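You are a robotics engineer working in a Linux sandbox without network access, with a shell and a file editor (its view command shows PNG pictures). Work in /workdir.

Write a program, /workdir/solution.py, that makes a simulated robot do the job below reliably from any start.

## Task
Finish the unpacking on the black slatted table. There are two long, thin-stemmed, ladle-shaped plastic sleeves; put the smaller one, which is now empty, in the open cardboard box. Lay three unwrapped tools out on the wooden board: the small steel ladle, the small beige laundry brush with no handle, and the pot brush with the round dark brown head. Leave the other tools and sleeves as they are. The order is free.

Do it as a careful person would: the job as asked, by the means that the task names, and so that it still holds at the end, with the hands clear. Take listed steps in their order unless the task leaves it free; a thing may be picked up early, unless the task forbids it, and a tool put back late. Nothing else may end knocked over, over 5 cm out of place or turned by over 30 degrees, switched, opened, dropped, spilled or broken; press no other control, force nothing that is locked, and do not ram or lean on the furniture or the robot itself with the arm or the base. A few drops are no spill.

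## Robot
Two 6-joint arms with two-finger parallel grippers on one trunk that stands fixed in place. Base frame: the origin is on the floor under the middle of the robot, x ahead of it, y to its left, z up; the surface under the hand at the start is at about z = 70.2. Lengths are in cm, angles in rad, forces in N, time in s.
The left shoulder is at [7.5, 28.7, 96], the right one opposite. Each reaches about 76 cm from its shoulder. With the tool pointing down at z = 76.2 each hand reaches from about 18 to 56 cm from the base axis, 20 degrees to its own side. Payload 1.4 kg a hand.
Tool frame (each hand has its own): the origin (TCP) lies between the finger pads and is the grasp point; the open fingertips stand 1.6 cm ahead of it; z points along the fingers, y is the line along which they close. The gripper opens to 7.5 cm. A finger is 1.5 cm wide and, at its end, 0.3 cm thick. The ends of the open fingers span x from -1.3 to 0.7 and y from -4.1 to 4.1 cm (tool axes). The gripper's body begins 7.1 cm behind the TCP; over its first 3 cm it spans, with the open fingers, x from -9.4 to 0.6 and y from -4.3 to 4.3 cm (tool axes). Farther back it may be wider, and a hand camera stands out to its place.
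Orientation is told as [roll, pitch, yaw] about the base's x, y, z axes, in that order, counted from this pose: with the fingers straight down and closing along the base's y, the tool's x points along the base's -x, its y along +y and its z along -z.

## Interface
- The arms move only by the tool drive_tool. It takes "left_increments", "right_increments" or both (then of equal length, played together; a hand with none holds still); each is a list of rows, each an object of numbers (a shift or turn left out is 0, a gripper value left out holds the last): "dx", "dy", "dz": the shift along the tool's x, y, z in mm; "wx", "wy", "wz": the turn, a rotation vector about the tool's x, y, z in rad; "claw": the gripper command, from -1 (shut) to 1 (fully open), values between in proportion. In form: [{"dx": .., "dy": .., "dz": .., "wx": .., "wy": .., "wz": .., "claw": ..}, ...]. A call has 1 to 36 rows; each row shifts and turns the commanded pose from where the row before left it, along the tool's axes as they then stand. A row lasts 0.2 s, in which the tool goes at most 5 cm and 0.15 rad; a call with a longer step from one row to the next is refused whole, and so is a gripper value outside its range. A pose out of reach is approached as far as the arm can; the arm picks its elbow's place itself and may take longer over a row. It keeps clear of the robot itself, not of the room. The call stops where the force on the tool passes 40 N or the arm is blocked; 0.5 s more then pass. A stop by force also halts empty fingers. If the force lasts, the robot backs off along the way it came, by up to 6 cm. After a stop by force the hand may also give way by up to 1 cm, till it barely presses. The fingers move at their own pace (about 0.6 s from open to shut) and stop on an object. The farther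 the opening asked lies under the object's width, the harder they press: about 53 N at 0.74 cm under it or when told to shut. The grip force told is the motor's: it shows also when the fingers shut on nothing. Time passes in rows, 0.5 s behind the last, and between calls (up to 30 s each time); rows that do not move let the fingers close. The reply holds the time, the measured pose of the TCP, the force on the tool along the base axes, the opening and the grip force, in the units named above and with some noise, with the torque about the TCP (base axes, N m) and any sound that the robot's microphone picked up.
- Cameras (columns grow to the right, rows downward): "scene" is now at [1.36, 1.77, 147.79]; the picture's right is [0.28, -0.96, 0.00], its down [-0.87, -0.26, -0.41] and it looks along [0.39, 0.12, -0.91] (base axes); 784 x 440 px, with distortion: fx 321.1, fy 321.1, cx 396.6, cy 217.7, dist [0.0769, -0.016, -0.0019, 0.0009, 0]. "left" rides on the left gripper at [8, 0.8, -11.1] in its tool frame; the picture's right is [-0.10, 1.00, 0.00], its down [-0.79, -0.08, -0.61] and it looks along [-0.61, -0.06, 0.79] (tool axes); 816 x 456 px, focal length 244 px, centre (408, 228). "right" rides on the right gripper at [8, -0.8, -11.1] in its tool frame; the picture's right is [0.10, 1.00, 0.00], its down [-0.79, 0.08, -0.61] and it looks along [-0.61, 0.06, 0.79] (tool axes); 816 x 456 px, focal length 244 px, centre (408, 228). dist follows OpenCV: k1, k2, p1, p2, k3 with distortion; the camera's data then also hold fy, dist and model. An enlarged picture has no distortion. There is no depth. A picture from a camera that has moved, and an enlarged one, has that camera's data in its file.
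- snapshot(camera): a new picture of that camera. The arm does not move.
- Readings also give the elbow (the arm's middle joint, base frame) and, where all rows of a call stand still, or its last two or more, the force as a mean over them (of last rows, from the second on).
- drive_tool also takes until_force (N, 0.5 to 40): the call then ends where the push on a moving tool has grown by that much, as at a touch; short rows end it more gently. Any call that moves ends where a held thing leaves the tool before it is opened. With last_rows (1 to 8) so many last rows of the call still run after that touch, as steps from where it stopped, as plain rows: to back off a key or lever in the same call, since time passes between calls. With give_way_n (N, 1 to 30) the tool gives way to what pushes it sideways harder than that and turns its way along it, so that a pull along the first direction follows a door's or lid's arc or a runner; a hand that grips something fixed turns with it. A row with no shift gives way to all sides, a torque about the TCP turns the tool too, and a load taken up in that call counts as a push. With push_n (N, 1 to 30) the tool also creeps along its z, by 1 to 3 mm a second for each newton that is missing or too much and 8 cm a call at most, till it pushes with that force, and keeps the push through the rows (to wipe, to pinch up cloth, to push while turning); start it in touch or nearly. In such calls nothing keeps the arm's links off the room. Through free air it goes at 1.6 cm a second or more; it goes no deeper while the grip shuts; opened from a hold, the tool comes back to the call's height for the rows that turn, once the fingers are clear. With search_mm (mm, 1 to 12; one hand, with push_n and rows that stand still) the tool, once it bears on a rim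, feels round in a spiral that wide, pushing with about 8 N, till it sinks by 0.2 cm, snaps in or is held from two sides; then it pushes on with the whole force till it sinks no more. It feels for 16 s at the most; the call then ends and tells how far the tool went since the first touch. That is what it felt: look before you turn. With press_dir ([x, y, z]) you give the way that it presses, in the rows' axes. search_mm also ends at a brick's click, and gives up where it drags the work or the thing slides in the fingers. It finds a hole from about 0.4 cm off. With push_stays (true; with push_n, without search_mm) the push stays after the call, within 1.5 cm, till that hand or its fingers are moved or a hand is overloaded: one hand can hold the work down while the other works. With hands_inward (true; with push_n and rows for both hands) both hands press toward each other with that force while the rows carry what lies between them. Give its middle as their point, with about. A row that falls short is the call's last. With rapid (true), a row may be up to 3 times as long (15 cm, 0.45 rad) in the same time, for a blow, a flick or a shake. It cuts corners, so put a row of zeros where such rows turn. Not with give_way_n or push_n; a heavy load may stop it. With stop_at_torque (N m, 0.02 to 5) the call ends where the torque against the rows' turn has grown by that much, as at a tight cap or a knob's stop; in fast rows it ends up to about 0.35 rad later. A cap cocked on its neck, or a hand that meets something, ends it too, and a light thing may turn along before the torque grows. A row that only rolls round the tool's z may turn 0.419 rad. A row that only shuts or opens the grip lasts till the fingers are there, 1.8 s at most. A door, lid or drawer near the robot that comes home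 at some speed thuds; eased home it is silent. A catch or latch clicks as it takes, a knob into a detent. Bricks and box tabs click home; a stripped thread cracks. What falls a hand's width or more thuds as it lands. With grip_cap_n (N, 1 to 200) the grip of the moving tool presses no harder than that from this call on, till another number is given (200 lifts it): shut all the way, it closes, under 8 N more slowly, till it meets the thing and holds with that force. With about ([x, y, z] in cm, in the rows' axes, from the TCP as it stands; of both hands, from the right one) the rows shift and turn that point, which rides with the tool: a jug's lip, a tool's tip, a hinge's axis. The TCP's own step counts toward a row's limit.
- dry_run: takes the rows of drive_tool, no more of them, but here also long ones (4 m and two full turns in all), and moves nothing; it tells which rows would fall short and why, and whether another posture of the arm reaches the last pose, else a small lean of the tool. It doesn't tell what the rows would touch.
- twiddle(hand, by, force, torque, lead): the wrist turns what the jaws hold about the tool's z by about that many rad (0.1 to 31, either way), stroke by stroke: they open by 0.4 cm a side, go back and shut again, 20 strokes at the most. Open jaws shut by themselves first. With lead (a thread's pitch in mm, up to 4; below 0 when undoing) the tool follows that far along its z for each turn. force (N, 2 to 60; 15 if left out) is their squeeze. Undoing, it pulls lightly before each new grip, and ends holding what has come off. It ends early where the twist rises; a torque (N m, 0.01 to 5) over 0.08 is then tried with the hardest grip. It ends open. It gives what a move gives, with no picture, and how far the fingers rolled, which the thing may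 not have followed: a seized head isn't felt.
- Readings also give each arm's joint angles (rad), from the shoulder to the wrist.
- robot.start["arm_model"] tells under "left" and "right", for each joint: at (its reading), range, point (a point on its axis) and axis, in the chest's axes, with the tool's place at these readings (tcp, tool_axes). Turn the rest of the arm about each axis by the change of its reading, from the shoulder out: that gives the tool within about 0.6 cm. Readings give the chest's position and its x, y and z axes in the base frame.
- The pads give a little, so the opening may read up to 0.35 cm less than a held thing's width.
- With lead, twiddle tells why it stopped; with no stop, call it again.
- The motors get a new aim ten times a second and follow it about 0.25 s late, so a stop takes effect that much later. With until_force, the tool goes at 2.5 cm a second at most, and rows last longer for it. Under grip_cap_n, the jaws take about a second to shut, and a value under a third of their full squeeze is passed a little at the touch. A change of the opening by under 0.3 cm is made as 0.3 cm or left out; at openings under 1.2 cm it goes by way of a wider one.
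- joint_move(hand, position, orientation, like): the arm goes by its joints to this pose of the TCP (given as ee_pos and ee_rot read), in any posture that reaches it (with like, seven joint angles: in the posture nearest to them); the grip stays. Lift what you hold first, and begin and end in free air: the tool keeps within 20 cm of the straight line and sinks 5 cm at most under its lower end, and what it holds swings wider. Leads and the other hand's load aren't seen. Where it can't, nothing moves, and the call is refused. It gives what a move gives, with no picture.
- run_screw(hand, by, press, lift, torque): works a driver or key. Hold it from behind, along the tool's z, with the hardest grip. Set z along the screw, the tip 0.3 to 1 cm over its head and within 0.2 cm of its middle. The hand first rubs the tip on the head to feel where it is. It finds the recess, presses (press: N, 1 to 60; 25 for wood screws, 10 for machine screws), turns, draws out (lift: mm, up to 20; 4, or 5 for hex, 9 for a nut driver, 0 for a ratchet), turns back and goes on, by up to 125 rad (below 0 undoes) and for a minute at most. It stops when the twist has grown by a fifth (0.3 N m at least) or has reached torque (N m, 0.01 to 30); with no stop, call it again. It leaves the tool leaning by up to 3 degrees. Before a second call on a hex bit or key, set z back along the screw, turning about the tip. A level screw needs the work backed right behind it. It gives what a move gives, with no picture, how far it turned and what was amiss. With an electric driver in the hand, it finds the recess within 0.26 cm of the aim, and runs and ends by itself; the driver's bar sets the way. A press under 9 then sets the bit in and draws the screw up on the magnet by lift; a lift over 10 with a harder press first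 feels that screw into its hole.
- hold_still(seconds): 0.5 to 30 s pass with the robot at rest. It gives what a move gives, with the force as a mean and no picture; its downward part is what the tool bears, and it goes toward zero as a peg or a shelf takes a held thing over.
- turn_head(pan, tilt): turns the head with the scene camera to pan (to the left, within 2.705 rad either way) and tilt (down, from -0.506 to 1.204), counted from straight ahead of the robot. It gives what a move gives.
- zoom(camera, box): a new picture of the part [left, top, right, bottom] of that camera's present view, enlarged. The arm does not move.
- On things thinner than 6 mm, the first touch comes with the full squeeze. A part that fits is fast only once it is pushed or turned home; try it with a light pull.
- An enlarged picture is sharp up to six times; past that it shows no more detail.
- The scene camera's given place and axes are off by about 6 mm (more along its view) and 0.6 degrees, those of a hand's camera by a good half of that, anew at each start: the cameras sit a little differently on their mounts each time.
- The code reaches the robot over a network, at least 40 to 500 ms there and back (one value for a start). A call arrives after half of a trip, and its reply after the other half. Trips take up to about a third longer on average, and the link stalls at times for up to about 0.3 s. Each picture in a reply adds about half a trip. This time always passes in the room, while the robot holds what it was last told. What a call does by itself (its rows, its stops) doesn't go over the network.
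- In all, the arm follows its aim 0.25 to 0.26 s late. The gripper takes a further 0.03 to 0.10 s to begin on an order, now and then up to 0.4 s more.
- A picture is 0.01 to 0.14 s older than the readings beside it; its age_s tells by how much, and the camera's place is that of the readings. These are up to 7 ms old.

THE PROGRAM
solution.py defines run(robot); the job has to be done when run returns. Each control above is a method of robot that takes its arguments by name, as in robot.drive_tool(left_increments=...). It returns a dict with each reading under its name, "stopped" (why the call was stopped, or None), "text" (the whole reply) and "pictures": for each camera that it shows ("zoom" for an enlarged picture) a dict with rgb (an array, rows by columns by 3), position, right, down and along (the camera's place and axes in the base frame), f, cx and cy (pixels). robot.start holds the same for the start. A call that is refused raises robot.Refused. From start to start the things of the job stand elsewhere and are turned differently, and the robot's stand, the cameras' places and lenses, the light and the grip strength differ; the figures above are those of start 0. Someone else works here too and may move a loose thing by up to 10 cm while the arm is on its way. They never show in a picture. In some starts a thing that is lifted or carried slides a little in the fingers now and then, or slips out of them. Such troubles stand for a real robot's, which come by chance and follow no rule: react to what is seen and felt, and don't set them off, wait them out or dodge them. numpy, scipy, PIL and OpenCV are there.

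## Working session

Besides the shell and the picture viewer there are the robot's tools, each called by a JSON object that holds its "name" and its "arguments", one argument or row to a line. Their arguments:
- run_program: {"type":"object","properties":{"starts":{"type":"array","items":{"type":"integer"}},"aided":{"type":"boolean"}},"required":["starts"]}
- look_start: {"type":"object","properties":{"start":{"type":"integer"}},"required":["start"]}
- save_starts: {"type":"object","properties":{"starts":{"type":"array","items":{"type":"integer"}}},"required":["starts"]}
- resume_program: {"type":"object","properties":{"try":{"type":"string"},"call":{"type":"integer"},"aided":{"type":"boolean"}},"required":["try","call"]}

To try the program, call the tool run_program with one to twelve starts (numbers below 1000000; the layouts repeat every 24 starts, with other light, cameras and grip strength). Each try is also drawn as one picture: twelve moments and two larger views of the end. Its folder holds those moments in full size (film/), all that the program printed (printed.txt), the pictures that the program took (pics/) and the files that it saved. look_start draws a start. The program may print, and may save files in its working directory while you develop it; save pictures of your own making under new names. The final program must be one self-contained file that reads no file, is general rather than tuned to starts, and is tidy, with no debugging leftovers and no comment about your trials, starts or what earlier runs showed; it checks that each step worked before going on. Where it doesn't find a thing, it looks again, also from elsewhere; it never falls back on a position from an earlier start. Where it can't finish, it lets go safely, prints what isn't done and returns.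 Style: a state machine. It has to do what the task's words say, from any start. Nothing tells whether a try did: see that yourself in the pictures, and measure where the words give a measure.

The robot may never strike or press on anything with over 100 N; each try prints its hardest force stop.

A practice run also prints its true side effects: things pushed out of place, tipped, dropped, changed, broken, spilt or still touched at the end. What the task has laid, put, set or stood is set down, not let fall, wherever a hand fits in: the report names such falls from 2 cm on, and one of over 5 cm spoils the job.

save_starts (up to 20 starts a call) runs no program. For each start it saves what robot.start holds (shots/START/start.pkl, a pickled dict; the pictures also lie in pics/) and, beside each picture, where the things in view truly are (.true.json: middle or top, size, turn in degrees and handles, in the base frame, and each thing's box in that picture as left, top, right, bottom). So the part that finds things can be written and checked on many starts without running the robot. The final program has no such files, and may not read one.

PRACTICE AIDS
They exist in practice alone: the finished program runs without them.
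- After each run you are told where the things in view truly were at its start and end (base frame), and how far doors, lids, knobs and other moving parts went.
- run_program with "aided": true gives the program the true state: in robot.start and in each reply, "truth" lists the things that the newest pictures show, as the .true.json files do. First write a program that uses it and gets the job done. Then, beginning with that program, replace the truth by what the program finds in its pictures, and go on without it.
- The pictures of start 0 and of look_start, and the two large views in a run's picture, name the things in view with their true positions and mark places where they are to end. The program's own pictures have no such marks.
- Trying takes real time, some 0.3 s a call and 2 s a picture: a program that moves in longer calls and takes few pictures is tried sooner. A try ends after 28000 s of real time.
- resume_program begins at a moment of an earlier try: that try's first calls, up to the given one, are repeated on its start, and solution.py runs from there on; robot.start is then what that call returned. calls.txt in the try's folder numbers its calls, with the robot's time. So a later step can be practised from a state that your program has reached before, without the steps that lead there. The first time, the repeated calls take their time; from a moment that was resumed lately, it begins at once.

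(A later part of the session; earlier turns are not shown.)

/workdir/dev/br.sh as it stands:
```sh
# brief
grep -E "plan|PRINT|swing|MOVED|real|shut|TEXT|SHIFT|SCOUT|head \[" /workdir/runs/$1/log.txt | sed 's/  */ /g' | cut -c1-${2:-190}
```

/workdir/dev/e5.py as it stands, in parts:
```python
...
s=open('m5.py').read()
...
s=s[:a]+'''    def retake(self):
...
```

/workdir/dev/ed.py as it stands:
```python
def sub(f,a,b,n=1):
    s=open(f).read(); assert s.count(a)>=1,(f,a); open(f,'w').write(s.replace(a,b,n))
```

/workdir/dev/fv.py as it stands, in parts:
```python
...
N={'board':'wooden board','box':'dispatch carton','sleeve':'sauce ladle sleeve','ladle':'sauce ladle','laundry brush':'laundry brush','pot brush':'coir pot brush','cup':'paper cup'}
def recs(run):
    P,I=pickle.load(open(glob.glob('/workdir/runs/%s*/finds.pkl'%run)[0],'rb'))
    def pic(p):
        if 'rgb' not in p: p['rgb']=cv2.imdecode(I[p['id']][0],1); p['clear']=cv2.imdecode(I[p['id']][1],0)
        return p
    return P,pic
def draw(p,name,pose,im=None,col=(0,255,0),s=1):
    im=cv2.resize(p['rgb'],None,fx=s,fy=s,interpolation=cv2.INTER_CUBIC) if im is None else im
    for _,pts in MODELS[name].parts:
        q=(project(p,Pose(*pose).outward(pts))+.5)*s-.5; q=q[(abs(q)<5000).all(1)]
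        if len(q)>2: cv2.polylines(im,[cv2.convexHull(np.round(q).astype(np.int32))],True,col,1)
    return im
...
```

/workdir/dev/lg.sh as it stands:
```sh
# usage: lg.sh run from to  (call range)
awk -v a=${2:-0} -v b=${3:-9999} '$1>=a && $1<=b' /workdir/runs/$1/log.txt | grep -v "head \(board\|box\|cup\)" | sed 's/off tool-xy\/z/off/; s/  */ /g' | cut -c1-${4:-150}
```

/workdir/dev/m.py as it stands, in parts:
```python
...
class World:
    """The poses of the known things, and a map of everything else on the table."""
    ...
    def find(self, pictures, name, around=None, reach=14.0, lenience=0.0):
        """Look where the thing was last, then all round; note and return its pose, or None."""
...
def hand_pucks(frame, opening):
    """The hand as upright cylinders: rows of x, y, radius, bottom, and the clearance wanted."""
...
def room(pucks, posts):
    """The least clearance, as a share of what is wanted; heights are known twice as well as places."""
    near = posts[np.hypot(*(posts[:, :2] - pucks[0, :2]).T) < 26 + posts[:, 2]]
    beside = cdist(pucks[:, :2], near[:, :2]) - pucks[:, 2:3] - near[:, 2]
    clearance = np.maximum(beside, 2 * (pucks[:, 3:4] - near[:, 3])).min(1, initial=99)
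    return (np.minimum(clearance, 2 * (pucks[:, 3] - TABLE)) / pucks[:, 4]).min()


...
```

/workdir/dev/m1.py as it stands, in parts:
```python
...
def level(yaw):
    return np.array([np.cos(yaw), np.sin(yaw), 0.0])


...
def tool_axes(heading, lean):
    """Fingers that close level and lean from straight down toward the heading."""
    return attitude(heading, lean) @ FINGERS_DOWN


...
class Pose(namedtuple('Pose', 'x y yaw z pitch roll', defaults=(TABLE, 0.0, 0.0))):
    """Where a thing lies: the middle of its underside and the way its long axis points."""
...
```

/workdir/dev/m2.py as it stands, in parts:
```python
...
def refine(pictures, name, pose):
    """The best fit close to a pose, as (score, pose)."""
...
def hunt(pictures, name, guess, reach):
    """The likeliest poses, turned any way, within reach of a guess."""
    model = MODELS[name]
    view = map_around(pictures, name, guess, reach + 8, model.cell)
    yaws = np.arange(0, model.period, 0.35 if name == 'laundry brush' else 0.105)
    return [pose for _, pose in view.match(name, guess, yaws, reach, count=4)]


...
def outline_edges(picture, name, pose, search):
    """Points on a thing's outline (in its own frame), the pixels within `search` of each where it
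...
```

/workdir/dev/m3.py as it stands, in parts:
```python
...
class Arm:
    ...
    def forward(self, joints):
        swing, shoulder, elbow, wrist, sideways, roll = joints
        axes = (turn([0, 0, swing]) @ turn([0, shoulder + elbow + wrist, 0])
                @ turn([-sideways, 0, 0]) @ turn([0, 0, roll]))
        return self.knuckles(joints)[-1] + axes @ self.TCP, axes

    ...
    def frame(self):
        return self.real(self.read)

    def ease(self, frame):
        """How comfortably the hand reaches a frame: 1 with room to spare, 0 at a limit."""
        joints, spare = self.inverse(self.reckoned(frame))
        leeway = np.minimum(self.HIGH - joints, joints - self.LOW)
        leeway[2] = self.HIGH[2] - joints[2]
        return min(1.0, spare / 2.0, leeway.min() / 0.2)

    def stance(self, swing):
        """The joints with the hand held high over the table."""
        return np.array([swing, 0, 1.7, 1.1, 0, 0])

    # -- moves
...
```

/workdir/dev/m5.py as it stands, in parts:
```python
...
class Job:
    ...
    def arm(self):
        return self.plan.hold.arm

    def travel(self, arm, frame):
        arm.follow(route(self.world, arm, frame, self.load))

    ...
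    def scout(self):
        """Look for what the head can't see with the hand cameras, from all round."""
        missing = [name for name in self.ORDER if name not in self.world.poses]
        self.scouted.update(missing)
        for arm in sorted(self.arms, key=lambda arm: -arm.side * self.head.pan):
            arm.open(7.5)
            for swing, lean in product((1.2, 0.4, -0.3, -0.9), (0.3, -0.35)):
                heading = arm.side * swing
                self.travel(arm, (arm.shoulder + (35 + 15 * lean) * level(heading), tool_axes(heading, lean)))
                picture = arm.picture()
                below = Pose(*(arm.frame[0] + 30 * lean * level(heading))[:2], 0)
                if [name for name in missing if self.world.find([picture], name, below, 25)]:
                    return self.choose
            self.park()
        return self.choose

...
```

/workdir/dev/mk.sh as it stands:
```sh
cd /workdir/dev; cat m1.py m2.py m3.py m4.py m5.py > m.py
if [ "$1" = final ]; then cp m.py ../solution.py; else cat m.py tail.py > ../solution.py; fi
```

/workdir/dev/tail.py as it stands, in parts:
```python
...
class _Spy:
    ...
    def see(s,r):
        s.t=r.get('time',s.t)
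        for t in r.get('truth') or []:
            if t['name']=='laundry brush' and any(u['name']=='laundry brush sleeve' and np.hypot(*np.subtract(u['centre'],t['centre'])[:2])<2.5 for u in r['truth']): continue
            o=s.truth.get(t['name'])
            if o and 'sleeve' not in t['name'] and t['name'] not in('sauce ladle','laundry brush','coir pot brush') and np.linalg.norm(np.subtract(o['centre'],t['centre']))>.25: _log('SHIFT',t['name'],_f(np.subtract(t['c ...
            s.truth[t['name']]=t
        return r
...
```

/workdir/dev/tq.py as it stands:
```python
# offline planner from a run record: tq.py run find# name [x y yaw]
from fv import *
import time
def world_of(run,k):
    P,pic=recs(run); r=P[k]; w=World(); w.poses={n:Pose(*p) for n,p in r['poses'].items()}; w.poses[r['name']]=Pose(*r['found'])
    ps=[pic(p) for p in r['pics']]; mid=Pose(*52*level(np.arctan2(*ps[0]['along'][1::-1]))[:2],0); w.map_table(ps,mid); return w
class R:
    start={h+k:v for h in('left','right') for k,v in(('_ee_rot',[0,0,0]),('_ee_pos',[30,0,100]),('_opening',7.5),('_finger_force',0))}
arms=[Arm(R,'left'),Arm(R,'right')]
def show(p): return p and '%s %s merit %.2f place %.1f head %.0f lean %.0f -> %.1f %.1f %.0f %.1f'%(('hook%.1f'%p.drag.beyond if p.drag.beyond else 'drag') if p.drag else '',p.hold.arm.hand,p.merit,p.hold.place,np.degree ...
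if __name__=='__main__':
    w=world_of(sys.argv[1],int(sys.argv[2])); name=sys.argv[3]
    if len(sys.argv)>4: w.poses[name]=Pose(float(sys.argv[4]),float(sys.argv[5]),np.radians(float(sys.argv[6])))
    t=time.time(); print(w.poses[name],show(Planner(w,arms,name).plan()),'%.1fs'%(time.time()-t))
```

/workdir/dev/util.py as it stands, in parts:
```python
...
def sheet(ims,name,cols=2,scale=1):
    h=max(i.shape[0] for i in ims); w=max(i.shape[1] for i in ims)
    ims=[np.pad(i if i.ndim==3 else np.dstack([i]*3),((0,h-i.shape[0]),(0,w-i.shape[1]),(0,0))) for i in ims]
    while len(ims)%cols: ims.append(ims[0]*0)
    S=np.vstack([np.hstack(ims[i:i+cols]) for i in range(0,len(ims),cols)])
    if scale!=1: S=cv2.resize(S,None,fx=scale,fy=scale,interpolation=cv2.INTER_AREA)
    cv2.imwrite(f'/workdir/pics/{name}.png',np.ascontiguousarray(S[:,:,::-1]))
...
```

```bash
cd /workdir/dev; cat > e12.py <<'E'
from ed import sub
sub('m3.py','''    def stance(self, swing):
        """The joints with the hand held high over the table."""
        return np.array([swing, 0, 1.7, 1.1, 0, 0])
''','''    def stance(self, swing, tucked=False):
        """The joints with the hand held high over the table, or tucked in close to the shoulder."""
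        return np.array([swing, -0.12, 1.84, 1.4, 0, 0] if tucked else [swing, 0, 1.7, 1.1, 0, 0])
''')
sub('m5.py','''            for swing, lean in product((1.2, 0.4, -0.3, -0.9), (0.3, -0.35)):
                heading = arm.side * swing
                self.travel(arm, (arm.shoulder + (35 + 15 * lean) * level(heading), tool_axes(heading, lean)))
                picture = arm.picture()
                below = Pose(*(arm.frame[0] + 30 * lean * level(heading))[:2], 0)
                if [name for name in missing if self.world.find([picture], name, below, 25)]:
''','''            for swing, tucked in product((1.2, 0.4, -0.3, -0.9), (False, True)):
                self.travel(arm, arm.forward(arm.stance(arm.side * swing, tucked)))
                picture, below = arm.picture(), Pose(*arm.frame[0][:2], 0)
                if [name for name in missing if self.world.find([picture], name, below, 30)]:
''')
E
python3 e12.py; sh mk.sh; python3 - <<'E'
import sys; sys.path.insert(0,'/workdir/dev')
from tq import *
a=arms[1]
for swing, t in product((1.2, 0.4, -0.3, -0.9), (False,True)):
    f=a.forward(a.stance(-swing,t)); print(swing,t,np.round(f[0]),np.round(f[0]+f[1]@[8,0,-11]),round(a.ease(f),2),round(room(hand_pucks(f,7.5),World.ROBOT),2))
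E
cat probe_head.py | head -30
```

```text
1.2 False [ 17. -59. 101.] [ 13. -48. 109.] 1.0 3.81
1.2 True [ 13. -49. 100.] [ 10. -41. 111.] 0.18 1.18
0.4 False [ 35. -42. 101.] [ 24. -38. 109.] 1.0 3.81
0.4 True [ 24. -38. 100.] [ 17. -35. 111.] 0.18 1.18
-0.3 False [ 36. -21. 101.] [ 25. -24. 109.] 1.0 3.81
-0.3 True [ 25. -24. 100.] [ 17. -27. 111.] 0.18 1.18
-0.9 False [ 25.  -6. 101.] [ 18. -15. 109.] 1.0 3.81
-0.9 True [ 18. -14. 100.] [ 13. -21. 111.] 0.18 1.18

class P:
    def __init__(s,robot,hand='right'):
        s.r=robot; s.h=hand; s.a=Arm(robot,hand); s.a.shift=np.zeros(3); s.out=[]; s.T={}; s.show('start',robot.start)
    def show(s,t,r):
        a=s.a; a.note(r); j,sp=a.inverse(a.read); q=np.array(r[s.h+'_joint angles'])[[0,1,3,4,5,6]]; q[4]=np.pi/2-q[4]
        s.out.append(' '.join(map(str,(r['time'],t,np.round(a.read[0],1),'off',np.round(a.read[0]-a.aim[0],1),'F',r[s.h+'_force'],'lag',np.round((a.inverse(a.aim)[0]-q)*1000).astype(int),'sp %.1f'%sp,'op',a.opening,r[s.h+'_finger_force'],(r['stopped'] or '')[:17]))))
        if r['stopped']: a.aim=a.read
    def to(s,p,R=None,pace=1.5,t='to'):
        a=s.a; R=a.aim[1] if R is None else R; p=np.array(p,float); w=turn_between(a.aim[1],R); n=min(36,int(max(np.linalg.norm(p-a.aim[0]),30*np.linalg.norm(w))/pace)+1); rows=[]; p0,R0=a.aim
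        for k in range(1,n+1):
            g=p0+(p-p0)*k/n,R0@turn(w*k/n)
            rows.append(dict(zip(('dx','dy','dz','wx','wy','wz'),map(float,[*a.aim[1].T@(g[0]-a.aim[0])*10,*turn_between(a.aim[1],g[1])])))); a.aim=g
        s.show(t,s.r.drive_tool(**{s.h+'_increments':rows}))
    def by(s,d,pace=.4,t='by'): s.to(s.a.aim[0]+d,None,pace,t+str(list(d)))
    def claw(s,c,**k): s.show('claw',s.r.drive_tool(**{s.h+'_increments':[dict(claw=c)]*3},**k))
    def look(s,name='sauce ladle sleeve',cam='scene'):
        r=s.r.snapshot(camera=cam)
        for t in r.get('truth',[]):
            if t['name']==name: s.out.append('   TRUE '+' '.join(str(v) for k,v in t.items() if k not in('name','size')))
    def end(s): open('log.txt','w').write('\n'.join(s.out)+'\n')
```

{"name": "run_program", "arguments": {
  "starts": [1],
  "aided": true
}}

```text
start 1: the program crashed; ended at 1102 s after 300 calls; force stops 0; side effects: none; picture: runs/052_start1/film.png
truly, at the start (base frame, cm): sauce ladle sleeve middle [45.0, -40.1, 70.9]; dispatch carton middle [48.7, -76.2, 76.7], turned -128.0 degrees; sauce ladle middle [71.6, -58.3, 70.5], turned 134.0 degrees; wooden board middle [76.4, -36.8, 71.3], turned 135.0 degrees; laundry brush middle [47.9, -20.4, 71.4], turned -36.0 degrees; coir pot brush middle [10.8, -49.1, 74.6], turned 151.0 degrees; nylon pot brush middle [17.9, -46.0, 73.9], turned 139.0 degrees; laundry brush sleeve middle [33.0, -27.5, 71.8]; ladle sleeve middle [26.4, -30.2, 71.1]; skimmer middle [16.7, -41.0, 71.3], turned 150.0 degrees; sisal pot brush middle [18.2, -44.2, 71.9], turned 144.0 degrees; wok turner middle [17.7, -36.0, 71.1], turned 145.0 degrees; laundry brush middle [32.6, -27.2, 71.4], turned 137.0 degrees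; red-handled pot brush middle [13.7, -49.2, 71.6], turned 156.0 degrees; flat brush middle [43.8, -29.6, 71.5], turned 124.0 degrees; flat brush sleeve middle [44.0, -29.9, 71.0]
truly, at the end (base frame, cm): sauce ladle sleeve middle [52.7, -75.9, 71.8]; dispatch carton middle [48.5, -76.1, 76.7], turned -128.0 degrees; sauce ladle middle [71.6, -58.3, 70.5], turned 134.0 degrees; wooden board middle [76.4, -36.8, 71.3], turned 135.0 degrees; laundry brush middle [47.9, -20.4, 71.4], turned -36.0 degrees; coir pot brush middle [59.9, -20.5, 71.8], turned -55.0 degrees; shoe brush sleeve middle [24.7, -13.8, 71.4]; shoe brush middle [25.6, -12.3, 71.3], turned 125.0 degrees; ladle sleeve middle [26.4, -30.2, 71.1]; laundry brush sleeve middle [33.0, -27.5, 71.8]; laundry brush middle [32.6, -27.2, 71.4], turned 137.0 degrees; wok turner middle [17.7, -36.0, 71.1], turned 145.0 degrees; nylon pot brush middle [17.9, -46.0, 73.9], turned 139.0 degrees; sisal pot brush middle [18.2, -44.2, 71.9], turned 144.0 degrees; flat brush middle [43.8, -29.6, 71.5], turned 124.0 degrees; skimmer middle [16.7, -41.0, 71.3], turned 150.0 degrees
Interrupted in align: the hand does not see the laundry brush
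Interrupted in align: the hand does not see the laundry brush
Interrupted in align: the hand does not see the laundry brush
Interrupted in align: the hand does not see the laundry brush
Interrupted in align: the hand does not see the laundry brush
Interrupted in align: the hand does not see the laundry brush
Interrupted in align: the hand does not see the laundry brush
Interrupted in align: the hand does not see the laundry brush
Interrupted in align: the hand does not see the pot brush
Interrupted in align: the hand does not see the pot brush
Interrupted in align: the hand does not see the pot brush
Interrupted in align: the hand does not see the pot brush
Traceback (most recent call last):
  File "solution.py", line 1729, in run
    try: Job(_S[0]).run()
         ~~~~~~~~~~~~~~^^
  File "solution.py", line 1247, in run
    state = state()
  File "solution.py", line 1712, in st
    t=_tm.process_time(); _log(n.upper()); r=g(s)
                                             ~^^^
  File "solution.py", line 1345, in scout
    picture, below = arm.picture(), Pose(*arm.frame[0][:2], 0)
                     ~~~~~~~~~~~^^
  File "solution.py", line 709, in picture
    return self.corrected(self.raw_picture(), self.read)
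                          ~~~~~~~~~~~~~~~~^^
  File "solution.py", line 693, in raw_picture
    picture = camera_picture(self.robot.snapshot(camera=self.hand), self.hand)
                             ~~~~~~~~~~~~~~~~~~~^^^^^^^^^^^^^^^^^^
  File "solution.py", line 1657, in f
    if s.t>1100 or _tm.time()-s.t0>3600: raise RuntimeError('watchdog')
                                         ^^^^^^^^^^^^^^^^^^^^^^^^^^^^^^
RuntimeError: watchdog
```

```bash
cd /workdir/dev; sh lg.sh 052_start1 0 40 160; sh br.sh 052_start1 150 | tail -42; grep -E "SCOUT|boxed|hand (pot|ladle|sleeve)" ../runs/052_start1/log.txt | sed 's/  */ /g' | cut -c1-120 | head -50
```

```text
 0 0.0 BEGIN
 0 0.0 ORIENT
 8 25.1 CALIBRATE
 15 37.0 head [-0.0 -0.1 -0.9] [0.50 -0.24 0.17] left[0.00 0.00 -0.35][0.0 -0.0 -0.0]0.00 right[0.01 -0.02 -0.77][-0.9 2.7 -0.2]-0.08 boarderr [3.9 -0.9 -0.2] b
 15 37.0 SURVEY
 20 37.0 find#10 head sleeve [0.76] [47.5 -40.9 138.4 70.2] err [2.7 -1.0 -0.3]
 20 37.0 find#11 head ladle [0.41] None 
 20 37.0 find#12 head laundry brush [0.63] [50.0 -20.3 134.4 70.2] err [2.1 0.1 -9.6]
 20 37.0 find#13 head pot brush [0.23] None 
 20 37.0 CHOOSE
 20 37.0 plan laundry brush right merit 0.55 place 0.0 head 180 lean 46 -> [72.0 -31.5 -171.0 72.4] cpu 0.6
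 20 37.0 APPROACH
 22 80.6 SHIFT flat brush [0.1 -0.3 -0.9] [49.71, -19.83, 79.46] [17.09, 59.01, 100.92]
 22 80.6 ALIGN
 23 81.6 SHIFT flat brush [-0.1 0.3 0.9] [49.49, -19.86, 78.91] [17.09, 59.01, 100.92]
 23 81.6 SHIFT flat brush [0.1 -0.3 -0.9] [49.49, -19.86, 78.91] [17.09, 59.01, 100.92]
 23 81.6 settle [49.6 -19.9 78.2] off [-0.04 -0.06 -0.06] rot [-0.1 -0.0 -0.2] lag [0.1 0.0 0.4]
 24 81.6 SHIFT flat brush [-0.1 0.3 0.9] None None
 24 81.6 SHIFT flat brush [0.1 -0.3 -0.9] None None
 24 81.6 fit#14 None 
 24 81.6 find#15 hand laundry brush [0.27, 0.45] None 
 24 81.6 PRINT Interrupted in align: the hand does not see the laundry brush
 24 81.6 RECOVER
 25 85.4 SHIFT flat brush [-0.1 0.3 0.9] [49.47, -19.85, 78.89] [17.09, 59.01, 100.92]
 25 85.4 SHIFT flat brush [0.1 -0.3 -0.9] [49.47, -19.85, 78.89] [17.09, 59.01, 100.92]
 26 87.5 SHIFT flat brush [-0.1 0.3 0.9] [49.03, -20.1, 81.64] [17.09, 59.0, 100.92]
 26 87.5 SHIFT flat brush [0.1 -0.3 -0.9] [49.03, -20.1, 81.64] [17.09, 59.0, 100.92]
 26 87.5 SURVEY
 32 93.9 find#19 head sleeve [0.76] [47.4 -40.9 138.4 70.2] err [2.7 -1.0 -0.3]
 32 93.9 find#20 head ladle [0.4] None 
 32 93.9 find#21 head laundry brush [0.64, 0.64] [50.0 -20.3 134.4 70.2] err [2.1 0.1 -9.6]
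 32 93.9 find#22 head pot brush [0.24] None 
 32 93.9 CHOOSE
 32 93.9 plan laundry brush right merit 0.55 place 0.0 head 180 lean 46 -> [72.0 -31.5 -171.0 72.4] cpu 0.6
 32 93.9 APPROACH
 34 132.6 SHIFT flat brush [-0.1 0.3 0.9] [49.55, -19.67, 79.41] [17.08, 59.0, 100.95]
 34 132.6 SHIFT flat brush [0.1 -0.3 -0.9] [49.55, -19.67, 79.41] [17.08, 59.0, 100.95]
 34 132.6 ALIGN
 35 133.7 SHIFT flat brush [-0.1 0.3 0.9] [49.31, -19.93, 78.71] [17.09, 59.0, 100.95]
 35 133.7 SHIFT flat brush [0.1 -0.3 -0.9] [49.31, -19.93, 78.71] [17.09, 59.0, 100.95]
 35 133.7 settle [49.6 -19.9 78.2] off [-0.12 -0.23 -0.26] rot [0.3 0.1 -0.4] lag [-0.3 0.1 0.2]
 36 133.7 SHIFT flat brush [-0.1 0.3 0.9] None None
 36 133.7 SHIFT flat brush [0.1 -0.3 -0.9] None None
 36 133.7 fit#23 None 
 36 133.7 find#24 hand laundry brush [0.26, 0.43] None 
 36 133.7 PRINT Interrupted in align: the hand does not see the laundry brush
 36 133.7 RECOVER
 37 137.6 SHIFT flat brush [-0.1 0.3 0.9] [49.38, -19.93, 78.73] [17.09, 59.0, 100.95]
 37 137.6 SHIFT flat brush [0.1 -0.3 -0.9] [49.38, -19.93, 78.73] [17.09, 59.0, 100.95]
 38 139.8 SHIFT flat brush [-0.1 0.3 0.9] [49.17, -20.07, 81.58] [17.09, 59.0, 100.95]
 38 139.8 SHIFT flat brush [0.1 -0.3 -0.9] [49.17, -20.07, 81.58] [17.09, 59.0, 100.95]
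 38 139.8 SURVEY
259 965.7 SHIFT flat brush [-0.1 0.3 0.9] None None
259 965.7 SHIFT flat brush [0.1 -0.3 -0.9] None None
259 965.7 SHIFT shoe brush [2.7 2.8 -0.6] None None
259 965.7 SHIFT shoe brush [-2.7 -2.8 0.6] None None
260 971.9 SHIFT shoe brush [2.7 2.8 -0.6] [25.31, -24.06, 101.24] [17.14, 59.05, 101.04]
260 971.9 SHIFT flat brush [-0.1 0.3 0.9] [25.31, -24.06, 101.24] [17.14, 59.05, 101.04]
261 971.9 SHIFT shoe brush [-2.7 -2.8 0.6] None None
261 971.9 SHIFT shoe brush [2.7 2.8 -0.6] None None
262 978.4 SHIFT shoe brush [-2.7 -2.8 0.6] [24.97, -6.05, 101.89] [17.14, 59.05, 101.04]
262 978.4 SHIFT flat brush [0.1 -0.3 -0.9] [24.97, -6.05, 101.89] [17.14, 59.05, 101.04]
263 978.4 SHIFT shoe brush [2.7 2.8 -0.6] None None
263 978.4 SHIFT shoe brush [-2.7 -2.8 0.6] None None
263 978.4 SHIFT flat brush [-0.1 0.3 0.9] None None
263 978.4 SHIFT flat brush [0.1 -0.3 -0.9] None None
264 984.6 SHIFT shoe brush [2.7 2.8 -0.6] [18.58, -14.06, 101.31] [17.14, 59.05, 101.04]
264 984.6 SHIFT flat brush [-0.1 0.3 0.9] [18.58, -14.06, 101.31] [17.14, 59.05, 101.04]
265 984.6 SHIFT shoe brush [-2.7 -2.8 0.6] None None
265 984.6 SHIFT shoe brush [2.7 2.8 -0.6] None None
280 1036.5 SHIFT shoe brush [-2.7 -2.8 0.6] [5.82, -60.76, 101.25] [25.02, 5.97, 101.48]
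281 1036.5 SHIFT shoe brush [2.7 2.8 -0.6] None None
281 1036.5 SHIFT shoe brush [-2.7 -2.8 0.6] None None
282 1043.0 SHIFT shoe brush [2.7 2.8 -0.6] [5.82, -60.77, 101.25] [18.73, 14.05, 100.67]
282 1043.0 SHIFT shoe brush [-2.7 -2.8 0.6] [5.82, -60.77, 101.25] [18.73, 14.05, 100.67]
283 1043.0 SHIFT shoe brush [2.7 2.8 -0.6] None None
284 1052.9 SCOUT
290 1069.1 SHIFT flat brush [0.1 -0.3 -0.9] [34.03, -41.98, 101.71] [17.1, 58.84, 101.24]
291 1069.1 SHIFT flat brush [-0.1 0.3 0.9] None None
291 1069.1 SHIFT flat brush [0.1 -0.3 -0.9] None None
292 1075.3 SHIFT flat brush [-0.1 0.3 0.9] [24.65, -37.98, 101.24] [17.13, 58.83, 101.23]
294 1082.5 SHIFT flat brush [0.1 -0.3 -0.9] [35.13, -20.92, 101.83] [17.14, 58.84, 101.24]
295 1082.5 SHIFT flat brush [-0.1 0.3 0.9] None None
295 1082.5 SHIFT flat brush [0.1 -0.3 -0.9] None None
296 1088.5 SHIFT flat brush [-0.1 0.3 0.9] [25.28, -24.06, 101.33] [17.14, 58.85, 101.25]
296 1088.5 SHIFT flat brush [0.1 -0.3 -0.9] [25.28, -24.06, 101.33] [17.14, 58.85, 101.25]
297 1088.5 SHIFT flat brush [-0.1 0.3 0.9] None None
297 1088.5 SHIFT flat brush [0.1 -0.3 -0.9] None None
298 1095.5 SHIFT flat brush [-0.1 0.3 0.9] [24.98, -6.16, 101.93] [17.15, 58.86, 101.26]
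298 1095.5 SHIFT flat brush [0.1 -0.3 -0.9] [24.98, -6.16, 101.93] [17.15, 58.86, 101.26]
299 1095.5 SHIFT flat brush [-0.1 0.3 0.9] None None
299 1095.5 SHIFT flat brush [0.1 -0.3 -0.9] None None
300 1102.0 SHIFT flat brush [-0.1 0.3 0.9] [18.46, -14.12, 101.34] [17.15, 58.86, 101.26]
300 1102.0 real 2127 s
120 500.2 find#86 hand sleeve [0.85] [44.7 -39.7 137.4 70.2] err [-0.1 0.2 -1.3]
123 504.8 find#87 hand sleeve [0.86] [44.9 -40.1 137.4 70.2] err [0.2 -0.2 -1.3]
142 550.8 boxed True
148 557.7 SCOUT
151 591.2 find#97 hand ladle [0.27] None 
151 591.2 find#98 hand pot brush [0.12] None 
153 609.0 find#99 hand ladle [0.33] None 
153 609.0 find#100 hand pot brush [0.67] [10.6 -48.5 149.4 73.1] err [0.3 0.3 -1.6]
188 716.4 find#112 hand pot brush [0.34, 0.49] [58.6 -17.9 -58.2 70.2] err [-1.2 2.6 -3.2]
200 766.6 find#122 hand pot brush [0.34, 0.47] [58.7 -18.0 -57.2 70.2] err [-1.2 2.5 -2.2]
208 783.8 find#126 hand pot brush [0.21, 0.26] None 
220 832.6 find#135 hand pot brush [0.29, 0.48] [58.7 -18.0 -57.2 70.2] err [-1.2 2.5 -2.2]
232 883.1 find#145 hand pot brush [0.33, 0.45] [58.9 -18.2 -57.2 70.2] err [-1.0 2.3 -2.2]
240 899.7 find#149 hand pot brush [0.2, 0.23] None 
248 917.1 SCOUT
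251 939.2 find#157 hand ladle [0.26] None 
253 945.2 find#158 hand ladle [0.33] None 
255 952.6 find#159 hand ladle [0.31] None 
257 958.6 find#160 hand ladle [0.31] None 
259 965.7 find#161 hand ladle [0.29] None 
261 971.9 find#162 hand ladle [0.34] None 
263 978.4 find#163 hand ladle [0.33] None 
265 984.6 find#164 hand ladle [0.29] None 
269 997.6 find#165 hand ladle [0.29] None 
271 1003.5 find#166 hand ladle [0.33] None 
273 1010.4 find#167 hand ladle [0.31] None 
275 1016.7 find#168 hand ladle [0.36] None 
277 1023.5 find#169 hand ladle [0.36] None 
279 1029.5 find#170 hand ladle [0.37] None 
281 1036.5 find#171 hand ladle [0.34] None 
283 1043.0 find#172 hand ladle [0.39] None 
284 1052.9 SCOUT
287 1055.7 find#173 hand ladle [0.27] None 
289 1061.8 find#174 hand ladle [0.33] None 
291 1069.1 find#175 hand ladle [0.28] None 
293 1075.3 find#176 hand ladle [0.32] None 
295 1082.5 find#177 hand ladle [0.29] None 
297 1088.5 find#178 hand ladle [0.35] None 
299 1095.5 find#179 hand ladle [0.31] None 
```

```bash
cd /workdir/dev; python3 - <<'E'
from ed import sub
sub('tail.py',"            o=s.truth.get(t['name'])\n","            if t['name'] in('flat brush','shoe brush'): continue\n            o=s.truth.get(t['name'])\n")
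E
grep -E "find#[0-9] |head \[" ../runs/052_start1/log.txt | sed 's/  */ /g' | cut -c1-200; cat > cv.py <<'E'
from fv import *
P,pic=recs(sys.argv[1]); c=[r for r in P if r['name']=='cal'][-1]; ims=[]
for o,n,p,rd,first in c['shots']:
    p=pic(p); im=np.uint8(255*(p['rgb']/255)**.7); t=c['truth'][N[n]]; tp=Pose(*t['centre'][:2],np.radians(t['yaw']))
    draw(p,n,tp,im,(255,0,0)); draw(p,n,first,im,(0,255,0)); print(o,n,np.round(first[:3],2),t['centre'])
    for q in outline_edges(p,n,Pose(*first),18)[1]: cv2.circle(im,tuple(np.round(q).astype(int).tolist()),2,(0,200,255),-1)
    ims.append(cv2.resize(im,(784,440)))
sheet(ims,'a',2,1)
E
python3 cv.py 052_start1
```

```text
 4 9.1 find#0 head board [0.85] [76.3 -35.9 135.4 70.2] err [-0.1 0.9 0.4]
 4 9.1 find#1 head box [0.08] None 
 4 9.1 find#2 head box [0.08] None 
 7 20.4 find#3 head box [0.58] [49.1 -75.5 51.2 70.2] err [0.4 0.7 -0.8]
 14 37.0 find#4 head board [0.89] [77.1 -36.4 135.4 70.2] err [0.7 0.4 0.4]
 15 37.0 find#5 head box [0.64] [49.3 -75.7 51.2 70.2] err [0.6 0.5 -0.8]
 15 37.0 head [-0.0 -0.1 -0.9] [0.50 -0.24 0.17] left[0.00 0.00 -0.35][0.0 -0.0 -0.0]0.00 right[0.01 -0.02 -0.77][-0.9 2.7 -0.2]-0.08 boarderr [3.9 -0.9 -0.2] boxerr [1.0 -0.1 -1.8]
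 20 37.0 find#7 head board [0.82] [79.0 -37.0 134.8 70.2] err [2.6 -0.2 -0.2]
 20 37.0 find#8 head box [0.66] [50.7 -77.3 51.2 70.2] err [2.0 -1.1 -0.8]
 20 37.0 find#9 head cup [0.35] None 
right box [ 52.19 -77.61   0.86] [48.7, -76.2, 76.7]
head board [ 77.08 -36.45   2.36] [76.4, -36.8, 71.3]
head box [ 49.34 -75.73   0.89] [48.7, -76.2, 76.7]
```

View /workdir/pics/a.png

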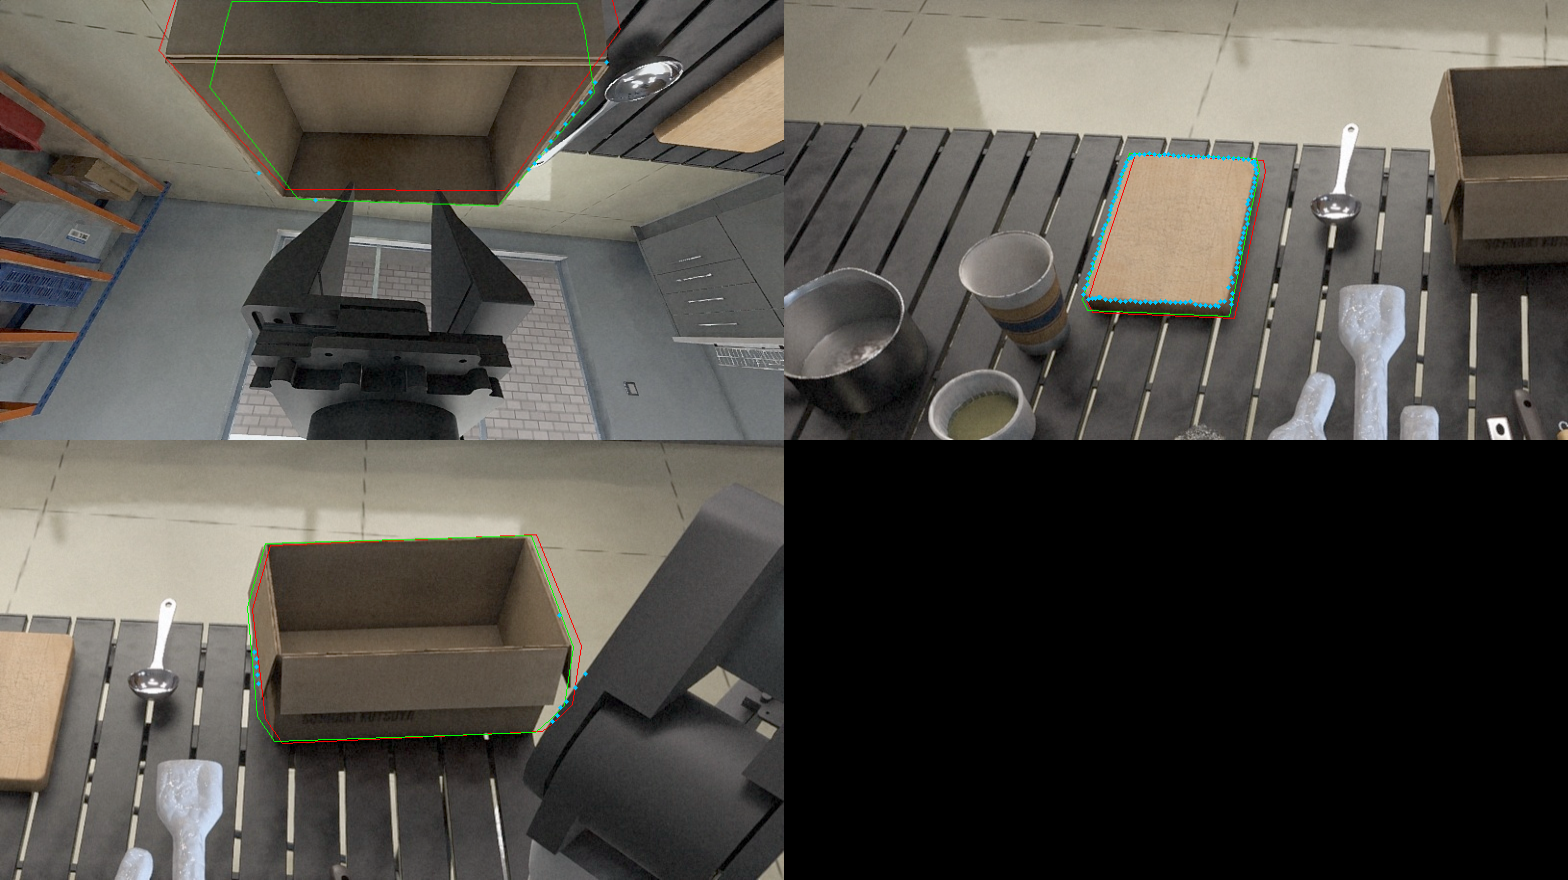

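```bash
cd /workdir/dev; python3 fv.py 052_start1 12 14 15 111 112 126; python3 - <<'E'
import sys; sys.path.insert(0,'/workdir/dev')
from fv import *
P,pic=recs('052_start1'); ps=[pic(p) for p in P[9]['pics']]
for n,t in (('cup',Pose(76,-17.6,0)),('ladle',Pose(74,-59,np.radians(134))),('laundry brush',Pose(50,-20.4,np.radians(-36)))):
    s,f=refine(ps,n,refine(ps,n,t)[1]); print(n,round(s,2),np.round(f[:3],1),[np.round(h[:2]) for h in hunt(ps,n,Pose(*52*level(-.73)[:2],0),55)])
E
```

```text
cup 0.12 [ 77.2 -17.5   0. ] [array([ 46., -42.]), array([20., -9.]), array([ 25., -13.]), array([ 33., -32.])]
ladle 0.41 [ 73.8 -58.6   2.4] [array([ 74., -59.]), array([ 63., -48.]), array([63.,  1.]), array([ 44., -44.])]
laundry brush 0.63 [ 50.  -20.3  -0.8] [array([ 29., -17.]), array([ 50., -20.]), array([ 44., -27.]), array([ 54., -46.])]
```

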